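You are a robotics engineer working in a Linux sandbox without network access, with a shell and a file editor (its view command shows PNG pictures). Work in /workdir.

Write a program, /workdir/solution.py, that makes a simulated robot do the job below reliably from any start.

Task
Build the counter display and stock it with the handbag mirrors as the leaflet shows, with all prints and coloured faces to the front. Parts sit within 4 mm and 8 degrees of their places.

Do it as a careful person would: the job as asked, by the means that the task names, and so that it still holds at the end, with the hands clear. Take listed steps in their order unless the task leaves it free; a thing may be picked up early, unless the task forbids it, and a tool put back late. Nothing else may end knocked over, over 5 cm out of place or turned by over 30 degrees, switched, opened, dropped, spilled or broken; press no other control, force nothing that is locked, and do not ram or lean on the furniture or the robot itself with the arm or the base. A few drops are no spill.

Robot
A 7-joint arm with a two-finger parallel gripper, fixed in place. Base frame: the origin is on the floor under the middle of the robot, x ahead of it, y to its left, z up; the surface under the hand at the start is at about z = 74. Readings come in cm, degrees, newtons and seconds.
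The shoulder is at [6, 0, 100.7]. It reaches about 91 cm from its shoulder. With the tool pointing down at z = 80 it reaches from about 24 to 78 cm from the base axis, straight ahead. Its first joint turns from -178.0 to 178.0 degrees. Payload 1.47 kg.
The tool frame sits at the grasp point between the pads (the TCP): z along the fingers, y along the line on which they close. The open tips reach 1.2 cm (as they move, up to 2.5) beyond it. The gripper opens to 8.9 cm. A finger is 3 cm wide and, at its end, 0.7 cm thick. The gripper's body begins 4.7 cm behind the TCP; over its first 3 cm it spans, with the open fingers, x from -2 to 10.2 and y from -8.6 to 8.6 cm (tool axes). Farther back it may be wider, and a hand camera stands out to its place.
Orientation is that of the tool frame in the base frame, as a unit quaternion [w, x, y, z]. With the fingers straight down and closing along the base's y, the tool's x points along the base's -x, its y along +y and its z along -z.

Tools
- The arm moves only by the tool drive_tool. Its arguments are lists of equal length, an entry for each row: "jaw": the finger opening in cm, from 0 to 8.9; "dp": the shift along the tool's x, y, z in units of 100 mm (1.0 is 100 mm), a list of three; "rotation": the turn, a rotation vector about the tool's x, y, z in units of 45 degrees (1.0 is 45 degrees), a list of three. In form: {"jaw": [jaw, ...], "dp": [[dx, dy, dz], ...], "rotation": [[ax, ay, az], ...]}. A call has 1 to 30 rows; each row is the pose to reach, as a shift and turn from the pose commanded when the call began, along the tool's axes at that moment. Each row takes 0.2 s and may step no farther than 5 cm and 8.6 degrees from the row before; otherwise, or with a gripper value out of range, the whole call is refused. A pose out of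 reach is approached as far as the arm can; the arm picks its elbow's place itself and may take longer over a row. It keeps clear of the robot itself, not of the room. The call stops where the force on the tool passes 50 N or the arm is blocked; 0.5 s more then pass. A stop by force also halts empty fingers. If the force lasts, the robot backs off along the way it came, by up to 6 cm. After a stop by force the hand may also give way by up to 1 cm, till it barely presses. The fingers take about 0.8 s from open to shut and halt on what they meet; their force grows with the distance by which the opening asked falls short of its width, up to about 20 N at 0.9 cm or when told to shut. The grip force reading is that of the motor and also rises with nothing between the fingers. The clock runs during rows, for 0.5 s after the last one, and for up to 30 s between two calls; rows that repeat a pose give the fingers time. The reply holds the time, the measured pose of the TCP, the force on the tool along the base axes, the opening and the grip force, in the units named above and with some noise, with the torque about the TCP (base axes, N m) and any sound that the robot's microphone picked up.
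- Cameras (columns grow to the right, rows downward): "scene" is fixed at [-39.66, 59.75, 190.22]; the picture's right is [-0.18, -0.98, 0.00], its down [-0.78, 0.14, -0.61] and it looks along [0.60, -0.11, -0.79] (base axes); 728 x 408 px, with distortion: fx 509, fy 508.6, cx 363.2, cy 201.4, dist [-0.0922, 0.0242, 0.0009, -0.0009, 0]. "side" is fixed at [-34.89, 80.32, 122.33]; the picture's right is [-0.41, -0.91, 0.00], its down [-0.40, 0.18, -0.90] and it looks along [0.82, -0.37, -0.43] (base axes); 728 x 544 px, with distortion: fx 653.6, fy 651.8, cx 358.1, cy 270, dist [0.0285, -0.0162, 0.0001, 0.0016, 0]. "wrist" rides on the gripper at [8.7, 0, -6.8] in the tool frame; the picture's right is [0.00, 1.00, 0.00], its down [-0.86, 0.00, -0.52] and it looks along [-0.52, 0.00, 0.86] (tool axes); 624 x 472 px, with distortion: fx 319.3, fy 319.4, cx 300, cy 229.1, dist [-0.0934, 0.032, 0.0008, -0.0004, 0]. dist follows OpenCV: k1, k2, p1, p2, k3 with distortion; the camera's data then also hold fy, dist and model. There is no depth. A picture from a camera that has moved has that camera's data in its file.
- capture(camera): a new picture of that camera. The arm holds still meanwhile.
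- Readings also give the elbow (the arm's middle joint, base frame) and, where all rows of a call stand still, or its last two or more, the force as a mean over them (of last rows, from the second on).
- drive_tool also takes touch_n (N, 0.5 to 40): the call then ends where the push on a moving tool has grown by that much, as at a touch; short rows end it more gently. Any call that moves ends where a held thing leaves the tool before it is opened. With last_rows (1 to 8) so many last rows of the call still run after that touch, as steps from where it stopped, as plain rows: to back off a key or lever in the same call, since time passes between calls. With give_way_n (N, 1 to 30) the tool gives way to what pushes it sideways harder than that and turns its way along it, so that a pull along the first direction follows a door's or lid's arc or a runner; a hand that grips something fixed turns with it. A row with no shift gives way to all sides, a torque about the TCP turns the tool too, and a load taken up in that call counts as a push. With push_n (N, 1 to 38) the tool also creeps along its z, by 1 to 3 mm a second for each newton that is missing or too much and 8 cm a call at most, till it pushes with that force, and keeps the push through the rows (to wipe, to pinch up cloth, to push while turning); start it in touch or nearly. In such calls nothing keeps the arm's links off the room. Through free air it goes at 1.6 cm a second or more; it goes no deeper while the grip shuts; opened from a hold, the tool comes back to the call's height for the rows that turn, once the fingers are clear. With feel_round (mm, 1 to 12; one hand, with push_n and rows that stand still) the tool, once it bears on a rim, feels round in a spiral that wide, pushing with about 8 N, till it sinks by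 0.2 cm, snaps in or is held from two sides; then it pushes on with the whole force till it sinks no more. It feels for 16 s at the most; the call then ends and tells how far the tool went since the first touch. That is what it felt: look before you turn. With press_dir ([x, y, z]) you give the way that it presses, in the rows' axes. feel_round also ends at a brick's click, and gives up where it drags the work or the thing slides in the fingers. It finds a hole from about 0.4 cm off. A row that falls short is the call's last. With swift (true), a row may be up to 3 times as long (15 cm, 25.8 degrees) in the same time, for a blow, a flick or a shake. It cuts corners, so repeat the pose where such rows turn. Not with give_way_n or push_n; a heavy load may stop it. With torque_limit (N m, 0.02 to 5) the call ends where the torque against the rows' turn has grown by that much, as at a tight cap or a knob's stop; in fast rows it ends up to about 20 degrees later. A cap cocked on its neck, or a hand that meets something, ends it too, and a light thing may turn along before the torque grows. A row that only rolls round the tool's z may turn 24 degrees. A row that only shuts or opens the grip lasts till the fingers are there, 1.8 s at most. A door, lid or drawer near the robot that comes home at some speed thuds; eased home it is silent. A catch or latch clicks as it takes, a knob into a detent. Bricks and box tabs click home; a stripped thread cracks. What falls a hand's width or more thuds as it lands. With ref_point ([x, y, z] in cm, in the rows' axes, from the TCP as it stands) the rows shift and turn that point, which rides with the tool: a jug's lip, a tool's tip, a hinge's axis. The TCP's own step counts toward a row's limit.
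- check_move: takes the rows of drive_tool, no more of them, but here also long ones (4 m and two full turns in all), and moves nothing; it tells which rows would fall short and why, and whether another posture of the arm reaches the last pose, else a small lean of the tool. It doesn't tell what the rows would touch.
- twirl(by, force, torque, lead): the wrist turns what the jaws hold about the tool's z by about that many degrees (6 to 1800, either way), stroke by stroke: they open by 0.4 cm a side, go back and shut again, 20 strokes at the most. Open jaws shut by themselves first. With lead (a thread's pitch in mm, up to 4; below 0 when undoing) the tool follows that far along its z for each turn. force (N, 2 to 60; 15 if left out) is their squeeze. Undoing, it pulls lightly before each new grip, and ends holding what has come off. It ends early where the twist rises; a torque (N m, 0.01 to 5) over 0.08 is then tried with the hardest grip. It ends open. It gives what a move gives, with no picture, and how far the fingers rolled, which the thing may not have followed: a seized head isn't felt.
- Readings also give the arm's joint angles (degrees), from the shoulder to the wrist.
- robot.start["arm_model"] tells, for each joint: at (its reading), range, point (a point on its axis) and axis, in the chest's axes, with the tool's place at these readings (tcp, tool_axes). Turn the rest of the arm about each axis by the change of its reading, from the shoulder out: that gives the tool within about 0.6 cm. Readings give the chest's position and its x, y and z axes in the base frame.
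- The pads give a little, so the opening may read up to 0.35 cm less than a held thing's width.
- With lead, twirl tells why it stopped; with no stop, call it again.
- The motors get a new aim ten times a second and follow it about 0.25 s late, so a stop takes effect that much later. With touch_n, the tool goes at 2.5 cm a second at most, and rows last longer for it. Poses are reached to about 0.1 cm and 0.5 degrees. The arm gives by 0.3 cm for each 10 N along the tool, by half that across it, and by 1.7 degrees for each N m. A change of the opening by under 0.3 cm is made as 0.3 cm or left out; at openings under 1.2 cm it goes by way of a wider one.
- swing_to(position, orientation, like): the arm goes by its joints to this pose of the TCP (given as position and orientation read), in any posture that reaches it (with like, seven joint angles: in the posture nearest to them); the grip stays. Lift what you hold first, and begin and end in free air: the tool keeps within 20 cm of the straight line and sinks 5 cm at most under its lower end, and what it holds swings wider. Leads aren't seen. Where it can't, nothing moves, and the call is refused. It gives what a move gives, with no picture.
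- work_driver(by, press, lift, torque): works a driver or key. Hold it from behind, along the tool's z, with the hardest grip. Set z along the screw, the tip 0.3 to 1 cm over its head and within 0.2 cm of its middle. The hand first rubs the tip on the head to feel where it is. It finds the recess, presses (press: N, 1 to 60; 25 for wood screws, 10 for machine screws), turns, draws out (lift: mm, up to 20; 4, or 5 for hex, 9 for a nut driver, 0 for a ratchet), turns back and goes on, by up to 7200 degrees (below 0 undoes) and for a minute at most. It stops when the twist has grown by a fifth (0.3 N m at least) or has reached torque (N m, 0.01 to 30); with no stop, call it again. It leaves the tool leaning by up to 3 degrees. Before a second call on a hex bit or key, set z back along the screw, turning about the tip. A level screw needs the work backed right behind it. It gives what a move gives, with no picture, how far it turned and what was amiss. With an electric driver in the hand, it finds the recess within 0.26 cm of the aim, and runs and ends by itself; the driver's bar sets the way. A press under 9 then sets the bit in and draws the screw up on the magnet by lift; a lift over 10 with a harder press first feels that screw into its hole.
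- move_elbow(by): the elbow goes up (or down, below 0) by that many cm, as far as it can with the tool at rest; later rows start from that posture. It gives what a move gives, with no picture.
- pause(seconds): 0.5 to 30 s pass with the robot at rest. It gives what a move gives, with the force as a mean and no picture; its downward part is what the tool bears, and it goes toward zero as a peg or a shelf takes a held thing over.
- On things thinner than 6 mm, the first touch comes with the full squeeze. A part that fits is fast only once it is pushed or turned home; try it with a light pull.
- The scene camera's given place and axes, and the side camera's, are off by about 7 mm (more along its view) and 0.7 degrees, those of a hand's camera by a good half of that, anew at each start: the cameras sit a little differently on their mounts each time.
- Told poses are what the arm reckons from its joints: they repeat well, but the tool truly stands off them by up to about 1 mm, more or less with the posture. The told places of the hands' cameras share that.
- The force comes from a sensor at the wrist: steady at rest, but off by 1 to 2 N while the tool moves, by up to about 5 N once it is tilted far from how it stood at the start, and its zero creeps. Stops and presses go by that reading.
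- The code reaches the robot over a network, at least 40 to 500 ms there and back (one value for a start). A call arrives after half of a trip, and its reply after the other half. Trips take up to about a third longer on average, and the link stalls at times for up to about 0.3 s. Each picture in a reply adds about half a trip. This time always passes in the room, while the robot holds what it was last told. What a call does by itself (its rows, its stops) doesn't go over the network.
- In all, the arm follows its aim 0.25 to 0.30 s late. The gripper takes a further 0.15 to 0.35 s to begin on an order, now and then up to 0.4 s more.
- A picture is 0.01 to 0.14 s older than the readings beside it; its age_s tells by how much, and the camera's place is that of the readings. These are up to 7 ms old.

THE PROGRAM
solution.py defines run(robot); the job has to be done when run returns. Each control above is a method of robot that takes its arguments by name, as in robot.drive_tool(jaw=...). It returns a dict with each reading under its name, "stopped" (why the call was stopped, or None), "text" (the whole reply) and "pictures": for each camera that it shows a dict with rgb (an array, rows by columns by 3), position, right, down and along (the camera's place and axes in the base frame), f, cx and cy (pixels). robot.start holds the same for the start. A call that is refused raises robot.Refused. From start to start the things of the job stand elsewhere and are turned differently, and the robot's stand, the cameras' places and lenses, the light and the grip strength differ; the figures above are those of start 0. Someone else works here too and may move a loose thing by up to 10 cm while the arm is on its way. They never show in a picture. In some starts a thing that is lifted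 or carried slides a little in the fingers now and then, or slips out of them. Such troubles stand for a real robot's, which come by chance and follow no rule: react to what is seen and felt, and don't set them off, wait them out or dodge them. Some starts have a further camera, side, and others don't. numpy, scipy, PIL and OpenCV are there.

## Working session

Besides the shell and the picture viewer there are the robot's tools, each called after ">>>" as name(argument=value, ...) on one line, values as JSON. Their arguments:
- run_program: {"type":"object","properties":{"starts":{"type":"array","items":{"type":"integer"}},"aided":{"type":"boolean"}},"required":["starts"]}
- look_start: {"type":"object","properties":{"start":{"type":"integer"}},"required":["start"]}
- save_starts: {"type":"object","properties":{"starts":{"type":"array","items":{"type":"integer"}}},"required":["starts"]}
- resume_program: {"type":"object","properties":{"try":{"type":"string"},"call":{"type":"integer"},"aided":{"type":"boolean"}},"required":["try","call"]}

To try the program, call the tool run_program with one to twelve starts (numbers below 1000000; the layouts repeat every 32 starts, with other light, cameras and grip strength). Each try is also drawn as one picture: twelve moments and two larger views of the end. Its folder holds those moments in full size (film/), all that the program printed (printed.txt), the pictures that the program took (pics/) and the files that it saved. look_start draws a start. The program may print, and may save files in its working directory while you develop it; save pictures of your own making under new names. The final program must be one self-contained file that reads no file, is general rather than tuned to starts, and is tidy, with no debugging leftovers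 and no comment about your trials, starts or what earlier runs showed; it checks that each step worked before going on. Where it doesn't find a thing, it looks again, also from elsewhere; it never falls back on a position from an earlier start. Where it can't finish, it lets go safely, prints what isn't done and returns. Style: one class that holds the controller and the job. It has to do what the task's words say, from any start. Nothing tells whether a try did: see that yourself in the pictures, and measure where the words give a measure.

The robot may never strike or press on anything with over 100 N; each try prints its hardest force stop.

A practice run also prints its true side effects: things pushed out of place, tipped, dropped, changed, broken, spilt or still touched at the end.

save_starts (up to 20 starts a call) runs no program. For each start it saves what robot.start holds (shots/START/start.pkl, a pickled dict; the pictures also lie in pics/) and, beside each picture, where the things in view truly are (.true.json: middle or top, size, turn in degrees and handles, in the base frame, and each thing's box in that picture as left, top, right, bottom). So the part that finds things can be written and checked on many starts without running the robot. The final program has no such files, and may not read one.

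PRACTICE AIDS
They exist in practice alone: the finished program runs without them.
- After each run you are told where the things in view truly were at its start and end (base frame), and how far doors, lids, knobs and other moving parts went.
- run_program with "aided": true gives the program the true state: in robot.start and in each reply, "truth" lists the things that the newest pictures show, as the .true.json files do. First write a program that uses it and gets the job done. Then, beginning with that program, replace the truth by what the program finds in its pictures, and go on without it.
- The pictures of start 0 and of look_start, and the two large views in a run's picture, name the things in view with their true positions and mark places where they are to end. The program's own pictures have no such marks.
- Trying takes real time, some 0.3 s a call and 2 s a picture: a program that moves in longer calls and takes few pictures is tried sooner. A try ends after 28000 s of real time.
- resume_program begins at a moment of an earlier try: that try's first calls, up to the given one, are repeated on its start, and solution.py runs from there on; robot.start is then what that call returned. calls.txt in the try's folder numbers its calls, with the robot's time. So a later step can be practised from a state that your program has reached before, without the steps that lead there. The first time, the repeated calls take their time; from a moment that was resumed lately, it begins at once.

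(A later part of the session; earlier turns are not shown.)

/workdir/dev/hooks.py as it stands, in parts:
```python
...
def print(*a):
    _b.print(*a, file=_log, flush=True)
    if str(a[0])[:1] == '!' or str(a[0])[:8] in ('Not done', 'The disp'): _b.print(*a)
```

```bash
cd /workdir && cat > dev/t_alt.py <<'EOF'
import re,glob,sys,numpy as np,collections
rows=[]
for f in sorted(glob.glob('runs/026_*/log.txt')+glob.glob('runs/024_*/log.txt')+glob.glob('runs/023_*/log.txt')):
    L=open(f).read().split('\n')
    pairs=[];tries=0;first=None
    for i,l in enumerate(L):
        m=re.match(r'\s+fit (\w+)\*\+0 v\[(\d+)\] share ([\d.]+) n (\d+) d (\[.*?\])',l)
        if m:
            v=int(m[2])
            if pairs and pairs[-1][0]==v: pairs[-1][2].append((float(m[3]),eval(m[5])))
            else: pairs.append((v,m[1],[(float(m[3]),eval(m[5]))]))
        if "glide 0.1 {'touch_n': 5}" in l:
            tries+=1
            if tries==1: first=pairs[-1]
        if l.startswith(' plan'): tries=0
        if 'seated' in l and first and len(first[2])>1:
            rows.append((f.split('/')[1],first[1],tries,first[2][0],first[2][1])); tries=0; first=None
print(len(rows),collections.Counter((r[1],r[2]) for r in rows))
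for r in rows:
    a,b=r[3],r[4]
    if r[2]>1 or (b[0]>a[0]+0.02 and (abs(b[1][4]-a[1][4])>0.6 or abs(b[1][0]-a[1][0])>0.08)):
        print(r[0],r[1],'tries',r[2],a,b)
EOF
python3 dev/t_alt.py | cut -c1-200
```

```text
446 Counter({('pink', 1): 76, ('yellow', 1): 74, ('blue', 1): 70, ('step', 1): 69, ('post', 1): 48, ('side', 1): 40, ('ticket', 1): 21, ('header', 1): 21, ('side', 2): 4, ('blue', 2): 3, ('ticket', 3)
023_start106 blue tries 1 (0.68, [0.03, 0.04, 0.01, -0.01, 0.26, 0.01]) (0.71, [0.02, -0.0, -0.64, -0.71, 1.15, -0.39])
023_start106 blue tries 1 (0.56, [0.01, 0.05, 0.0, 0.44, 0.15, -0.06]) (0.76, [0.01, 0.01, -0.64, -0.2, 1.28, -0.65])
023_start106 blue tries 1 (0.63, [0.01, 0.04, -0.0, 0.1, 0.24, -0.14]) (0.68, [-0.02, 0.05, -0.63, 0.19, 0.86, -0.44])
023_start107 side tries 2 (0.8, [-0.0, -0.02, 0.0, -0.09, -0.07, -0.06]) (0.8, [-0.02, -0.02, -0.56, -0.09, 0.01, -0.07])
023_start107 yellow tries 1 (0.47, [0.01, -0.02, 0.01, 0.13, -0.33, 0.06]) (0.6, [-0.01, 0.1, -0.33, 1.53, -2.09, 0.8])
023_start107 blue tries 1 (0.5, [0.0, -0.02, -0.0, 0.19, 0.07, -0.16]) (0.7, [0.0, -0.02, -0.65, 0.29, 1.33, -0.06])
023_start108 side tries 1 (0.63, [-0.0, -0.01, 0.0, 0.01, -0.02, -0.06]) (0.84, [-0.05, -0.01, 0.81, -0.01, 1.88, -0.08])
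023_start108 blue tries 2 (0.22, [-0.0, -0.04, 0.0, 0.08, -0.01, -0.15]) (0.74, [-0.0, -0.08, -0.14, -1.02, 1.55, 0.74])
023_start108 blue tries 1 (0.56, [0.03, -0.02, 0.01, -0.29, 0.15, 0.27]) (0.74, [0.01, -0.04, -0.57, -0.74, 1.43, 0.28])
023_start109 ticket tries 1 (0.79, [-0.0, 0.01, -0.01, 0.47, -0.01, 0.16]) (0.89, [0.02, 0.03, -0.7, 0.56, 0.61, 0.0])
023_start109 blue tries 1 (0.51, [0.01, 0.01, -0.0, 0.14, 0.15, 0.02]) (0.66, [-0.01, 0.07, -0.64, 0.69, 1.38, -0.1])
023_start109 blue tries 1 (0.57, [0.01, 0.04, 0.0, 0.2, 0.08, 0.07]) (0.72, [0.01, -0.01, -0.63, -0.63, 1.28, -0.47])
023_start109 blue tries 1 (0.56, [-0.0, 0.04, -0.01, 0.28, 0.07, -0.32]) (0.73, [-0.01, 0.05, -0.65, 0.36, 1.41, -0.3])
023_start109 pink tries 1 (0.34, [0.01, 0.06, 0.01, -0.13, 0.03, 0.34]) (0.71, [0.02, 0.03, -0.26, -0.29, 1.19, -0.73])
023_start110 ticket tries 3 (0.89, [0.02, -0.01, 0.0, 0.35, -0.02, -0.03]) (0.9, [0.02, -0.01, -0.55, 0.26, -0.02, 0.04])
023_start110 blue tries 2 (0.27, [0.02, 0.04, 0.01, 0.01, 0.0, -0.17]) (0.66, [-0.0, 0.02, -0.16, 0.22, 1.41, -0.22])
023_start110 blue tries 1 (0.31, [-0.02, 0.05, -0.01, 0.13, -0.04, -0.18]) (0.65, [0.01, -0.03, 0.21, -0.61, 1.71, -1.35])
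023_start110 blue tries 1 (0.18, [0.01, -0.04, 0.01, 0.26, 0.03, -0.33]) (0.73, [-0.01, 0.02, -0.12, 0.28, 1.28, -0.81])
023_start111 side tries 2 (0.84, [-0.04, 0.02, -0.01, 0.13, 0.02, 0.03]) (0.84, [-0.05, 0.03, -0.62, 0.12, -0.03, 0.0])
023_start111 post tries 3 (0.74, [-0.0, 0.03, -0.01, 0.26, 0.29, 0.02]) (0.76, [0.01, 0.03, -0.65, 0.24, 0.38, 0.0])
023_start111 ticket tries 2 (0.95, [0.01, 0.03, -0.0, -0.06, -0.0, -0.01]) (0.95, [0.03, 0.03, -0.64, -0.03, 0.08, -0.01])
023_start111 blue tries 1 (0.52, [0.02, 0.02, 0.0, -0.04, 0.31, -0.21]) (0.63, [0.0, 0.02, -0.61, 0.06, 1.2, -0.1])
023_start111 blue tries 1 (0.63, [0.04, 0.02, 0.01, -0.16, 0.37, 0.14]) (0.71, [0.01, -0.02, -0.58, -0.97, 1.14, -0.25])
023_start111 pink tries 1 (0.49, [0.03, -0.04, 0.01, 0.13, 0.07, -0.1]) (0.59, [0.14, 0.0, -0.63, 0.5, 0.01, 2.4])
024_start200 blue tries 1 (0.58, [-0.03, -0.01, -0.01, -0.11, 0.02, 0.14]) (0.71, [-0.0, -0.06, -0.75, -0.65, 0.66, -0.17])
024_start200 pink tries 1 (0.64, [0.06, -0.0, 0.02, 0.05, 0.12, 0.1]) (0.72, [-0.04, -0.01, -0.47, 0.09, 1.01, -0.08])
024_start202 blue tries 1 (0.63, [0.0, -0.01, -0.01, 0.17, 0.3, -0.06]) (0.72, [0.01, -0.07, -0.67, -0.78, 0.96, -0.35])
024_start202 pink tries 3 (0.47, [-0.02, -0.03, -0.01, 0.03, -0.08, -0.0]) (0.6, [-0.0, -0.01, -0.75, -0.17, 0.46, 0.85])
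024_start203 step tries 2 (0.74, [0.0, -0.0, -0.0, -0.02, 0.0, -0.01]) (0.74, [0.0, -0.0, -0.6, -0.03, -0.01, -0.0])
024_start203 step tries 2 (0.76, [-0.02, 0.01, -0.02, -0.05, -0.09, -0.02]) (0.76, [-0.02, 0.01, -0.63, -0.05, -0.09, -0.02])
024_start203 post tries 1 (0.68, [-0.01, -0.03, -0.0, -0.04, -0.01, 0.19]) (0.76, [-0.06, -0.03, -0.25, -0.0, 1.77, 0.15])
024_start203 post tries 2 (0.65, [0.0, 0.01, 0.0, -0.05, -0.29, -0.04]) (0.73, [-0.1, 0.01, -0.67, -0.06, -1.01, 0.03])
024_start203 header tries 5 (0.91, [-0.0, -0.03, 0.0, 0.33, -0.03, 0.18]) (0.9, [-0.0, -0.02, -0.59, 0.35, -0.07, 0.14])
024_start203 blue tries 1 (0.56, [0.04, -0.01, 0.02, 0.03, 0.14, 0.16]) (0.68, [0.0, -0.01, -0.56, 0.01, 1.19, -0.07])
024_start203 blue tries 1 (0.55, [0.03, 0.0, 0.01, -0.03, 0.13, -0.05]) (0.72, [0.01, 0.01, -0.59, 0.14, 1.4, 0.08])
024_start203 yellow tries 4 (0.44, [-0.02, -0.01, -0.01, 0.1, -0.06, -0.17]) (0.65, [0.0, -0.0, -0.26, 0.04, -0.63, -0.6])
024_start203 blue tries 1 (0.54, [-0.01, -0.01, -0.01, -0.09, 0.1, 0.12]) (0.74, [0.02, 0.04, -0.68, 0.45, 1.27, 0.46])
024_start204 side tries 2 (0.9, [-0.02, -0.09, -0.0, -0.25, -0.05, 0.09]) (0.9, [-0.03, -0.09, -0.61, -0.25, -0.09, 0.11])
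024_start204 ticket tries 10 (0.88, [-0.0, -0.06, -0.0, -0.04, 0.05, -0.08]) (0.93, [0.05, -0.07, -0.72, -0.09, 0.02, -0.11])
024_start204 header tries 1 (0.65, [0.01, 0.01, -0.0, 0.0, 0.04, 0.04]) (0.78, [-0.04, -0.01, -0.88, -0.17, 0.83, -0.11])
024_start204 yellow tries 1 (0.47, [0.01, 0.0, 0.0, 0.08, 0.02, -0.12]) (0.83, [-0.48, 0.01, -0.08, -0.01, 0.15, -1.31])
024_start204 blue tries 1 (0.59, [0.01, -0.06, -0.0, -0.01, 0.26, 0.0]) (0.68, [-0.01, -0.04, -0.63, 0.23, 0.88, 0.28])
024_start204 blue tries 1 (0.64, [0.02, -0.05, -0.0, 0.04, 0.36, -0.05]) (0.74, [0.01, -0.01, -0.64, 0.62, 0.98, 0.47])
024_start204 yellow tries 2 (0.44, [-0.03, -0.03, -0.01, -0.09, -0.12, 0.19]) (0.66, [-0.22, -0.0, -0.1, 0.05, -0.56, -0.08])
024_start204 yellow tries 1 (0.75, [0.0, -0.04, -0.0, 0.04, -0.15, -0.4]) (0.78, [0.1, -0.05, -0.7, -0.29, -0.64, -0.61])
024_start205 side tries 2 (0.88, [-0.01, -0.01, 0.0, 0.12, 0.14, 0.11]) (0.92, [-0.05, -0.01, -0.57, 0.14, 0.54, 0.14])
024_start205 side tries 8 (0.86, [-0.04, -0.02, -0.01, 0.09, -0.05, 0.06]) (0.86, [-0.05, -0.01, -0.61, 0.11, -0.15, 0.1])
024_start205 header tries 1 (0.73, [0.0, 0.01, -0.0, 0.02, -0.02, -0.06]) (0.78, [0.0, 0.03, -0.47, 0.13, 0.7, -0.17])
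024_start205 blue tries 14 (0.37, [0.01, -0.02, 0.0, -0.02, 0.07, 0.19]) (0.38, [-0.11, -0.03, -1.2, -0.48, -0.06, 1.24])
026_start112 side tries 12 (0.79, [-0.02, -0.01, -0.0, 0.13, -0.13, -0.06]) (0.83, [-0.02, -0.01, -0.75, 0.18, -1.27, -0.07])
026_start112 blue tries 1 (0.61, [0.02, -0.01, 0.0, 0.15, 0.33, 0.07]) (0.69, [-0.01, -0.0, -0.62, 0.32, 1.17, 0.24])
026_start112 blue tries 1 (0.53, [0.01, -0.02, -0.0, -0.0, 0.12, -0.06]) (0.71, [0.0, -0.01, -0.63, 0.11, 1.53, 0.1])
026_start112 blue tries 1 (0.66, [0.01, 0.0, -0.0, 0.12, 0.2, 0.19]) (0.73, [0.01, -0.01, -0.63, -0.18, 1.07, 0.06])
026_start113 header tries 1 (0.87, [-0.02, -0.0, 0.0, -0.18, -0.09, 0.01]) (0.92, [-0.02, -0.01, -0.41, 0.2, -0.85, 0.07])
026_start113 blue tries 2 (0.53, [-0.02, -0.03, -0.02, -0.31, 0.08, -0.04]) (0.75, [-0.01, -0.09, -0.77, -1.58, 1.11, -0.42])
026_start113 blue tries 1 (0.5, [-0.01, -0.0, -0.0, -0.12, -0.08, 0.13]) (0.75, [0.0, 0.06, -0.75, 1.01, 0.77, 0.58])
026_start114 blue tries 1 (0.66, [0.08, 0.02, 0.03, -0.19, 0.36, 0.24]) (0.74, [0.03, -0.01, -0.55, -0.88, 1.27, -0.58])
026_start115 blue tries 1 (0.61, [-0.01, 0.05, -0.01, 0.22, 0.1, -0.06]) (0.73, [-0.01, 0.07, -0.65, 0.59, 1.4, -0.02])
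026_start115 blue tries 1 (0.6, [0.0, 0.04, -0.0, 0.04, 0.08, -0.06]) (0.75, [0.0, 0.1, -0.64, 0.87, 1.33, 0.39])
026_start115 blue tries 1 (0.63, [0.0, 0.04, -0.01, 0.1, 0.22, -0.1]) (0.72, [-0.01, 0.06, -0.64, 0.43, 1.08, 0.05])
026_start116 side tries 1 (0.6, [0.01, -0.01, 0.01, -0.05, -0.07, 0.13]) (0.78, [-0.02, -0.01, -0.3, 0.02, -1.32, 0.11])
026_start116 header tries 1 (0.75, [-0.02, 0.01, -0.0, -0.02, 0.04, -0.04]) (0.79, [0.0, 0.01, -0.38, 0.09, 2.16, -0.14])
026_start116 blue tries 1 (0.29, [0.01, 0.03, 0.0, -0.23, 0.01, -0.02]) (0.66, [0.01, -0.08, -0.22, -1.05, 1.01, -1.06])
026_start116 blue tries 1 (0.2, [0.01, -0.02, 0.01, 0.17, 0.01, -0.04]) (0.64, [-0.0, -0.0, -0.22, 0.2, 1.45, -0.19])
026_start117 side tries 1 (0.83, [-0.01, 0.05, 0.0, 0.23, 0.01, 0.1]) (0.89, [-0.02, 0.05, -0.54, 0.22, 0.65, 0.09])
026_start117 post tries 2 (0.41, [-0.0, 0.16, -0.0, -0.87, -0.04, 0.0]) (0.47, [-0.01, 0.15, 0.07, -0.9, -0.92, -0.0])
026_start117 header tries 1 (0.84, [0.0, 0.06, -0.0, 0.01, 0.0, 0.07]) (0.91, [0.0, 0.05, -0.56, -0.03, 0.8, 0.2])
026_start117 blue tries 1 (0.52, [-0.02, 0.05, -0.01, -0.26, 0.03, 0.3]) (0.71, [-0.0, -0.01, -0.7, -1.11, 1.45, -0.35])
026_start117 blue tries 1 (0.27, [-0.01, 0.05, -0.01, -0.02, 0.01, -0.27]) (0.64, [0.02, -0.02, -0.27, -1.02, 1.34, -0.16])
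026_start117 blue tries 1 (0.55, [-0.02, 0.05, -0.02, -0.03, 0.2, 0.06]) (0.68, [-0.01, 0.01, -0.68, -0.69, 1.12, -0.53])
026_start118 blue tries 1 (0.6, [0.0, 0.03, -0.0, 0.24, 0.28, 0.03]) (0.72, [0.01, -0.02, -0.68, -0.26, 1.14, -0.72])
026_start118 blue tries 1 (0.61, [-0.01, 0.04, -0.01, 0.17, 0.2, -0.09]) (0.71, [0.01, -0.0, -0.7, -0.18, 0.99, -0.3])
026_start118 yellow tries 1 (0.38, [0.03, 0.04, 0.01, 0.13, 0.1, 0.04]) (0.84, [0.05, 0.07, 0.36, 0.5, 1.05, 0.13])
026_start118 blue tries 1 (0.28, [0.03, 0.02, 0.02, -0.03, 0.0, 0.05]) (0.74, [0.0, -0.01, -0.22, -0.61, 1.48, -1.27])
026_start119 header tries 1 (0.8, [-0.01, 0.05, 0.0, 0.04, -0.03, 0.02]) (0.87, [-0.03, 0.05, -0.46, 0.02, 0.67, 0.09])
026_start119 blue tries 1 (0.24, [-0.0, 0.04, -0.0, 0.17, -0.0, -0.14]) (0.71, [-0.0, -0.02, -0.02, -1.1, 1.24, -0.36])
026_start119 pink tries 1 (0.29, [-0.02, 0.04, -0.01, -0.07, -0.06, -0.07]) (0.75, [0.0, 0.01, 0.07, -0.37, 0.72, -1.05])
026_start119 yellow tries 1 (0.33, [-0.04, 0.05, -0.01, 0.07, -0.06, -0.03]) (0.84, [0.01, 0.05, 0.03, 0.1, 0.58, 0.1])
026_start119 blue tries 1 (0.66, [-0.02, 0.06, -0.02, 0.02, 0.19, -0.06]) (0.74, [-0.01, -0.02, -0.66, -1.07, 0.97, -0.53])
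026_start120 ticket tries 3 (0.8, [0.0, -0.05, -0.0, 0.23, 0.02, 0.38]) (0.9, [0.03, -0.04, -0.77, 0.37, -0.33, 0.33])
026_start120 blue tries 1 (0.51, [0.03, -0.01, 0.01, 0.1, 0.1, 0.03]) (0.73, [0.01, -0.03, -0.61, -0.31, 1.44, 0.05])
026_start120 blue tries 1 (0.61, [0.01, -0.02, 0.0, -0.05, 0.17, 0.01]) (0.72, [0.0, -0.03, -0.61, -0.05, 1.09, 0.25])
026_start120 pink tries 1 (0.55, [-0.01, -0.01, -0.01, -0.12, -0.09, -0.15]) (0.74, [0.01, -0.03, -0.75, -0.18, 0.57, -0.5])
026_start120 blue tries 1 (0.62, [0.0, -0.02, -0.01, 0.24, 0.18, -0.1]) (0.72, [0.0, 0.0, -0.63, 0.49, 1.05, -0.02])
026_start121 ticket tries 3 (0.96, [0.01, 0.03, -0.0, -0.0, 0.01, -0.15]) (0.97, [0.06, 0.03, -0.67, -0.01, 0.54, -0.08])
026_start121 blue tries 1 (0.66, [0.01, 0.02, -0.01, 0.16, 0.3, 0.17]) (0.72, [-0.01, 0.04, -0.65, 0.49, 1.1, -0.15])
026_start121 blue tries 1 (0.6, [-0.02, 0.02, -0.02, 0.47, 0.28, 0.01]) (0.77, [-0.01, 0.02, -0.68, 0.31, 0.93, -0.74])
026_start121 blue tries 1 (0.65, [0.01, 0.01, -0.01, -0.08, 0.23, -0.01]) (0.76, [0.0, -0.02, -0.63, -0.69, 1.01, -0.5])
026_start122 ticket tries 1 (0.93, [0.0, 0.01, -0.0, 0.25, 0.01, 0.23]) (0.96, [0.01, 0.01, -0.69, 0.21, 0.71, 0.25])
026_start122 blue tries 1 (0.57, [0.02, 0.02, 0.01, 0.13, 0.09, -0.04]) (0.73, [0.02, -0.01, -0.66, -0.66, 1.61, -0.56])
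026_start122 blue tries 1 (0.65, [0.02, 0.04, 0.0, 0.1, 0.18, -0.18]) (0.77, [-0.01, 0.02, -0.59, -0.16, 1.17, -0.36])
026_start122 blue tries 1 (0.63, [0.01, 0.04, 0.0, 0.04, 0.17, -0.06]) (0.76, [-0.01, 0.05, -0.59, 0.36, 1.15, 0.27])
026_start123 side tries 3 (0.82, [0.02, 0.03, 0.02, 0.11, -0.04, -0.24]) (0.84, [0.01, 0.03, -0.55, 0.11, -0.03, -0.22])
026_start123 side tries 3 (0.84, [0.01, 0.03, 0.0, 0.07, -0.09, -0.27]) (0.83, [0.01, 0.03, -0.59, 0.08, -0.22, -0.26])
026_start123 step tries 3 (0.74, [-0.03, 0.04, -0.02, -0.06, -0.17, -0.12]) (0.74, [-0.03, 0.04, -0.64, -0.02, -0.18, -0.12])
026_start123 blue tries 1 (0.59, [0.02, 0.0, 0.0, -0.46, 0.31, -0.02]) (0.7, [0.01, -0.04, -0.69, -1.24, 1.31, -0.56])
026_start123 blue tries 1 (0.58, [0.01, 0.03, 0.0, 0.19, 0.15, -0.01]) (0.66, [-0.0, 0.02, -0.6, -0.01, 1.16, -0.26])
```

```bash
cd /workdir && awk 'length>120' dev/core.py | wc -l; awk 'length>120 {print NR": "length": "$0}' dev/core.py; python3 -m pyflakes dev/core.py 2>&1 | head
```

```text
59
186: 124:     return model([slab(length, width, 0, height)] + marks, [box(-length / 2, length / 2, -width / 2, width / 2, 0, height)])
224: 131:     boxes = [box(-x, x, -0.47, 0.41, 0.3, z) for x, z in half_face if x > 0.5 and z > 1] + [box(-2.85, 2.85, -0.49, -0.45, 0, 3.3)]
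274: 125:          "yellow": [(0.63, -1.8), (0.25, -1.55)], "blue": [(-0.04, 0.07), (-0.8, 0.4)], "pink": [(0.76, -0.31), (0.35, 0.1)],
277: 123: FRONTS = {kind: np.array(list(product(np.linspace(-x, x, 9), [-y], np.linspace(*heights, 4)))) for kind, x, y, heights in (
278: 125:     ("ticket", 3.2, 0.19, (1.4, 2.7)), ("header", 6.5, 0.25, (2, 4.8)), *((kind, 1.6, 0.5, (1.5, 2.6)) for kind in MIRRORS))}
280: 136: BRASS = np.array([p for r, z0, z1 in ((0.4, 1, 15), (0.15, 16.8, 19)) for p in product((-r, 0, r), (-r, 0, r), np.linspace(z0, z1, 8))])
339: 130:     for width, out, z0, z1 in ((1.52, 0.75, -0.6, 0), (1.52, 1.28, -4.0, -0.6), (1.75, 2.1, -5.2, -3.9), (1.75, 3.3, -6.2, -5.2)):
344: 121:         box(-2.1, 2.1, -5.3, 5.3, -7.7, -4.7), box(-3.2, 3.2, -5.0, 5.0, -11, -7.7), box(-3.9, 3.9, -4.7, 4.7, -25, -11),
345: 125:         box(-5.6, -3.3, -1.8, 1.8, -12.4, -8.2), box(7.2, 10.9, -2.2, 2.2, -9.9, -5.9), box(3.3, 9, -1.2, 1.2, -13.5, -8.5)])
366: 124:         g for s in (-1, 1) for g in grips(point, azimuths, width, opening, margin, cost, axes, s * (1.52 - margin), aslant)]
372: 123:             if all(gap_between(g.tool @ hand_boxes(gap), MODELS[kind].solid) > 0.05 for gap in (g.width + 0.4, g.opening))]
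379: 143:     *(low_grips((0, 0.25, z), ACROSS_X, 3.4, 4.6, height, cost) for z, height, cost in ((4.6, 1.25, 2.8), (4.6, 0.75, 3.5), (4.1, 0.75, 3.5))),
381: 141:     *(low_grips((0, 0, z), ACROSS_X, 5.7, opening, 0.5, cost + 7.0 - opening) for z, cost in ((1.5, 3), (2.0, 4)) for opening in (7.0, 6.3)),
382: 127:     grips((0, 0, 3.05), ACROSS_Y, 6.0, 6.8, 0.47, 5, ACROSS_Z, tilts=(0, 180)), grips((0, 0, 2.2), ACROSS_Y, 1.0, 2.4, 1.0, 3))
641: 125:             (start, first), (over, last) = self.raised(self.tool, self.joints, height * lift), self.raised(goal, end, height)
773: 138:         contrast = 116 * np.linalg.norm(rise / (profile[:, 2:-2].max(1, keepdims=True) * 0.1 + profile[:, 1:-1] + 0.004) ** 0.545, axis=2)
797: 127:             view.maps = np.array([[cv2.GaussianBlur(layer, (0, 0), blur) - 0.7 * cv2.blur(layer, (31, 31)) for layer in layers]
813: 134:                 spots = np.clip(pixels[:, :, None] + motion @ shifts.T + 0.5, 0, np.array(maps.shape[:1:-1])[:, None] - 1).astype(int)
817: 138:             shifts = np.r_[shifts, np.repeat(shifts, 1500 // keep, 0) + self.random.normal(0, scatter, (1500 // keep * keep, 6)) * spread]
840: 121:                 seen = self.outline(view, moved(origin @ pose, edges), np.concatenate([origin @ pose @ boxes, blockers]))
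855: 123:                     lead = motion @ self.best_shift([(view, seen, motion)], np.array([0.7, 0.7, 0.5, 0.005, 0.005, 0.015]))
868: 122:                 weight = weights * trust / (1 + (miss / (0.3 * reach)) ** 2) ** 1.5 / (0.6 ** 2 * max(1, len(rows) / 150))
962: 125:                 pixels = cv2.remap(pixels.astype(np.float32), index, None, cv2.INTER_LINEAR, borderMode=cv2.BORDER_REPLICATE)
967: 122:         """Poses near the centre, outside the taken boxes, at which the pictures have the thing's colours in its shape."""
976: 129:             probes += [(maps[p[2]], sign / len(group) / len(cues)) for sign, group in ((1, inside), (-1, beside)) for p in group]
1024: 121:         fit = max((self.fit([self.base], views, (0.05, 0.05, 0.05, 0.1, 0.1, 0.2), start=self.base.rel @ turn("z", spin))
1033: 121:         """Which of the named tints the views show where the part's front would be in this pose; None if they miss it."""
1035: 126:         colours = np.vstack([self.colours_at(v, apply(pose, FRONTS[part.kind]), [part]) for v in facing] + [np.zeros((0, 3))])
1074: 124:         for kind in ("base", "leaflet", "plan", "parts rack", "mirror rack", "sign rack", "step", "step", "step", "header"):
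1165: 127:             cv2.polylines(known, np.stack([seen.pixels - along, seen.pixels + along], 1).round().astype(np.int32), False, 1, 4)
1192: 124:                 layer = np.round(np.arctan2(normals @ camera[:3, 1], normals @ camera[:3, 0]) / (np.pi / 8)).astype(int) % 8
1195: 127:                 scores[some] += found.mean(1) - balance * np.abs((found * np.exp(0.25j * np.pi * np.arange(8))[layer]).mean(1))
1199: 122:         """Poses near the centre in which the part, lying or leaning anyhow, accounts for edges that nothing else does."""
1210: 133:         places[toppled, :2] = (places[toppled] + 2 * centre)[:, :2] / 3 + (radius > 4) * size / 2 * np.cross(falls, [0, 0, 1])[:, :2]
1219: 121:         for level, samples, keep, scatter in ((0, 30, 3000, 0.13 * size), (0, 50, 1500, 0.09 * size), (1, 50, 800, 0.35),
1220: 125:                                               (1, 60, 300, 0.25), (2, 80, 150, 0.15), (2, 100, 100, 0.1), (2, 100, 60, 0.06),
1223: 125:             scores = self.evidence(views, [m[level] for m in maps], some, turns, places, 0.0 if part.kind == "post" else 0.7)
1232: 122:                 turns = np.r_[turns, turns[parents] @ Rotation.from_rotvec(noise[:, 3:] / levers(part.model)).as_matrix()]
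1277: 124:         """The best fit of a lost thing to the views: where it was, anywhere by its colours, or close by in any attitude."""
1288: 121:         """Of the thing's pose and its half turns, the fit that agrees best with edges, faces and how it stood before."""
1362: 124:         """A place to set a part down; spin is the part's pose in the seat, give is how far the tips may seem to sink in."""
1363: 124:         return SimpleNamespace(name=seat.name, seat=seat, spin=spin, pose=self.seat_pose(seat) @ spin, wider=0.0, cost=cost,
1368: 125:         tips = (0, -26, -18, -10, 10, 18, 26) if part.kind == "header" and part.on is None and part.rel[2, 2] > 0.9 else (0,)
1377: 126:         points, obstacles = self.random.dirichlet(np.full(len(self.area), 0.25), 400) @ self.area, self.obstacles([part])[:-1]
1378: 126:         merit = np.array([gap_between(frame(*p, self.table) @ box(-1, 1, -1, 1, 0, 20)[None], obstacles, 14) for p in points])
1396: 126:                     slot = seat(f"slot {k}", rack, rel, rack.model.hull[:, 2].max() - apply(rel, part.model.hull)[:, 2].min())
1402: 133:                 station = self.station(ground, turn("z", yaw) @ rest, 10 if rest is as_it_is else 0.5 * extent[2] / extent[:2].min())
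1417: 122:         if self.link_clearance([joints], obstacles) < 0.5 or self.posture(back if station.seat is None else over) is None:
1449: 128:         lowest = np.array([(poses[:, 2, :3] @ hand.T).min(1) for hand in hands]).T + [[s.pose[2, 3] + s.give] for s in stations]
1466: 122:                 costs[s, g], settled[s, g] = rough[s, g] + self.station_cost(part, stations[s], grips[g], obstacles), True
1485: 124:         """Tool pose at which the shut fingers rest on the part, and the shift that takes it best into the open; or None."""
1504: 125:         postures = [(tool, joints) for tool in tools if self.clearance([tool, tool @ frame(z=-STANDOFF)], obstacles, 0) > 0.2
1509: 134:             if self.clearance(between(tool, end, np.linspace(0, 1, 8)), obstacles, 0) > 0.2 and self.inverse(end, joints) is not None:
1534: 133:             raise NoWay(f"the {part.kind} is out of reach") if free else Trouble(f"the fingers met something beside the {part.kind}")
1558: 121:         """Feel for the ground under a low grip; the pose from which the tips, which grow as they shut, just reach it."""
1631: 122:             distance, angle = min((apart(turn("z", a), offset) for a in SYMMETRY.get(seat.kind, [0])), key=lambda d: d[1])
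1640: 121:         """Make the move; if it goes wrong, that grip and its like are less likely to be chosen again at that station."""
1656: 124:         """Move a part towards the seat, else look for one again, else slide one free; False if none of that can be done."""
1665: 133:             if part.loose and not (part.lost or self.held) and self.setbacks[id(part), "drag"] < 4 and (way := self.plan_drag(part)):
python3.13: No module named pyflakes
```

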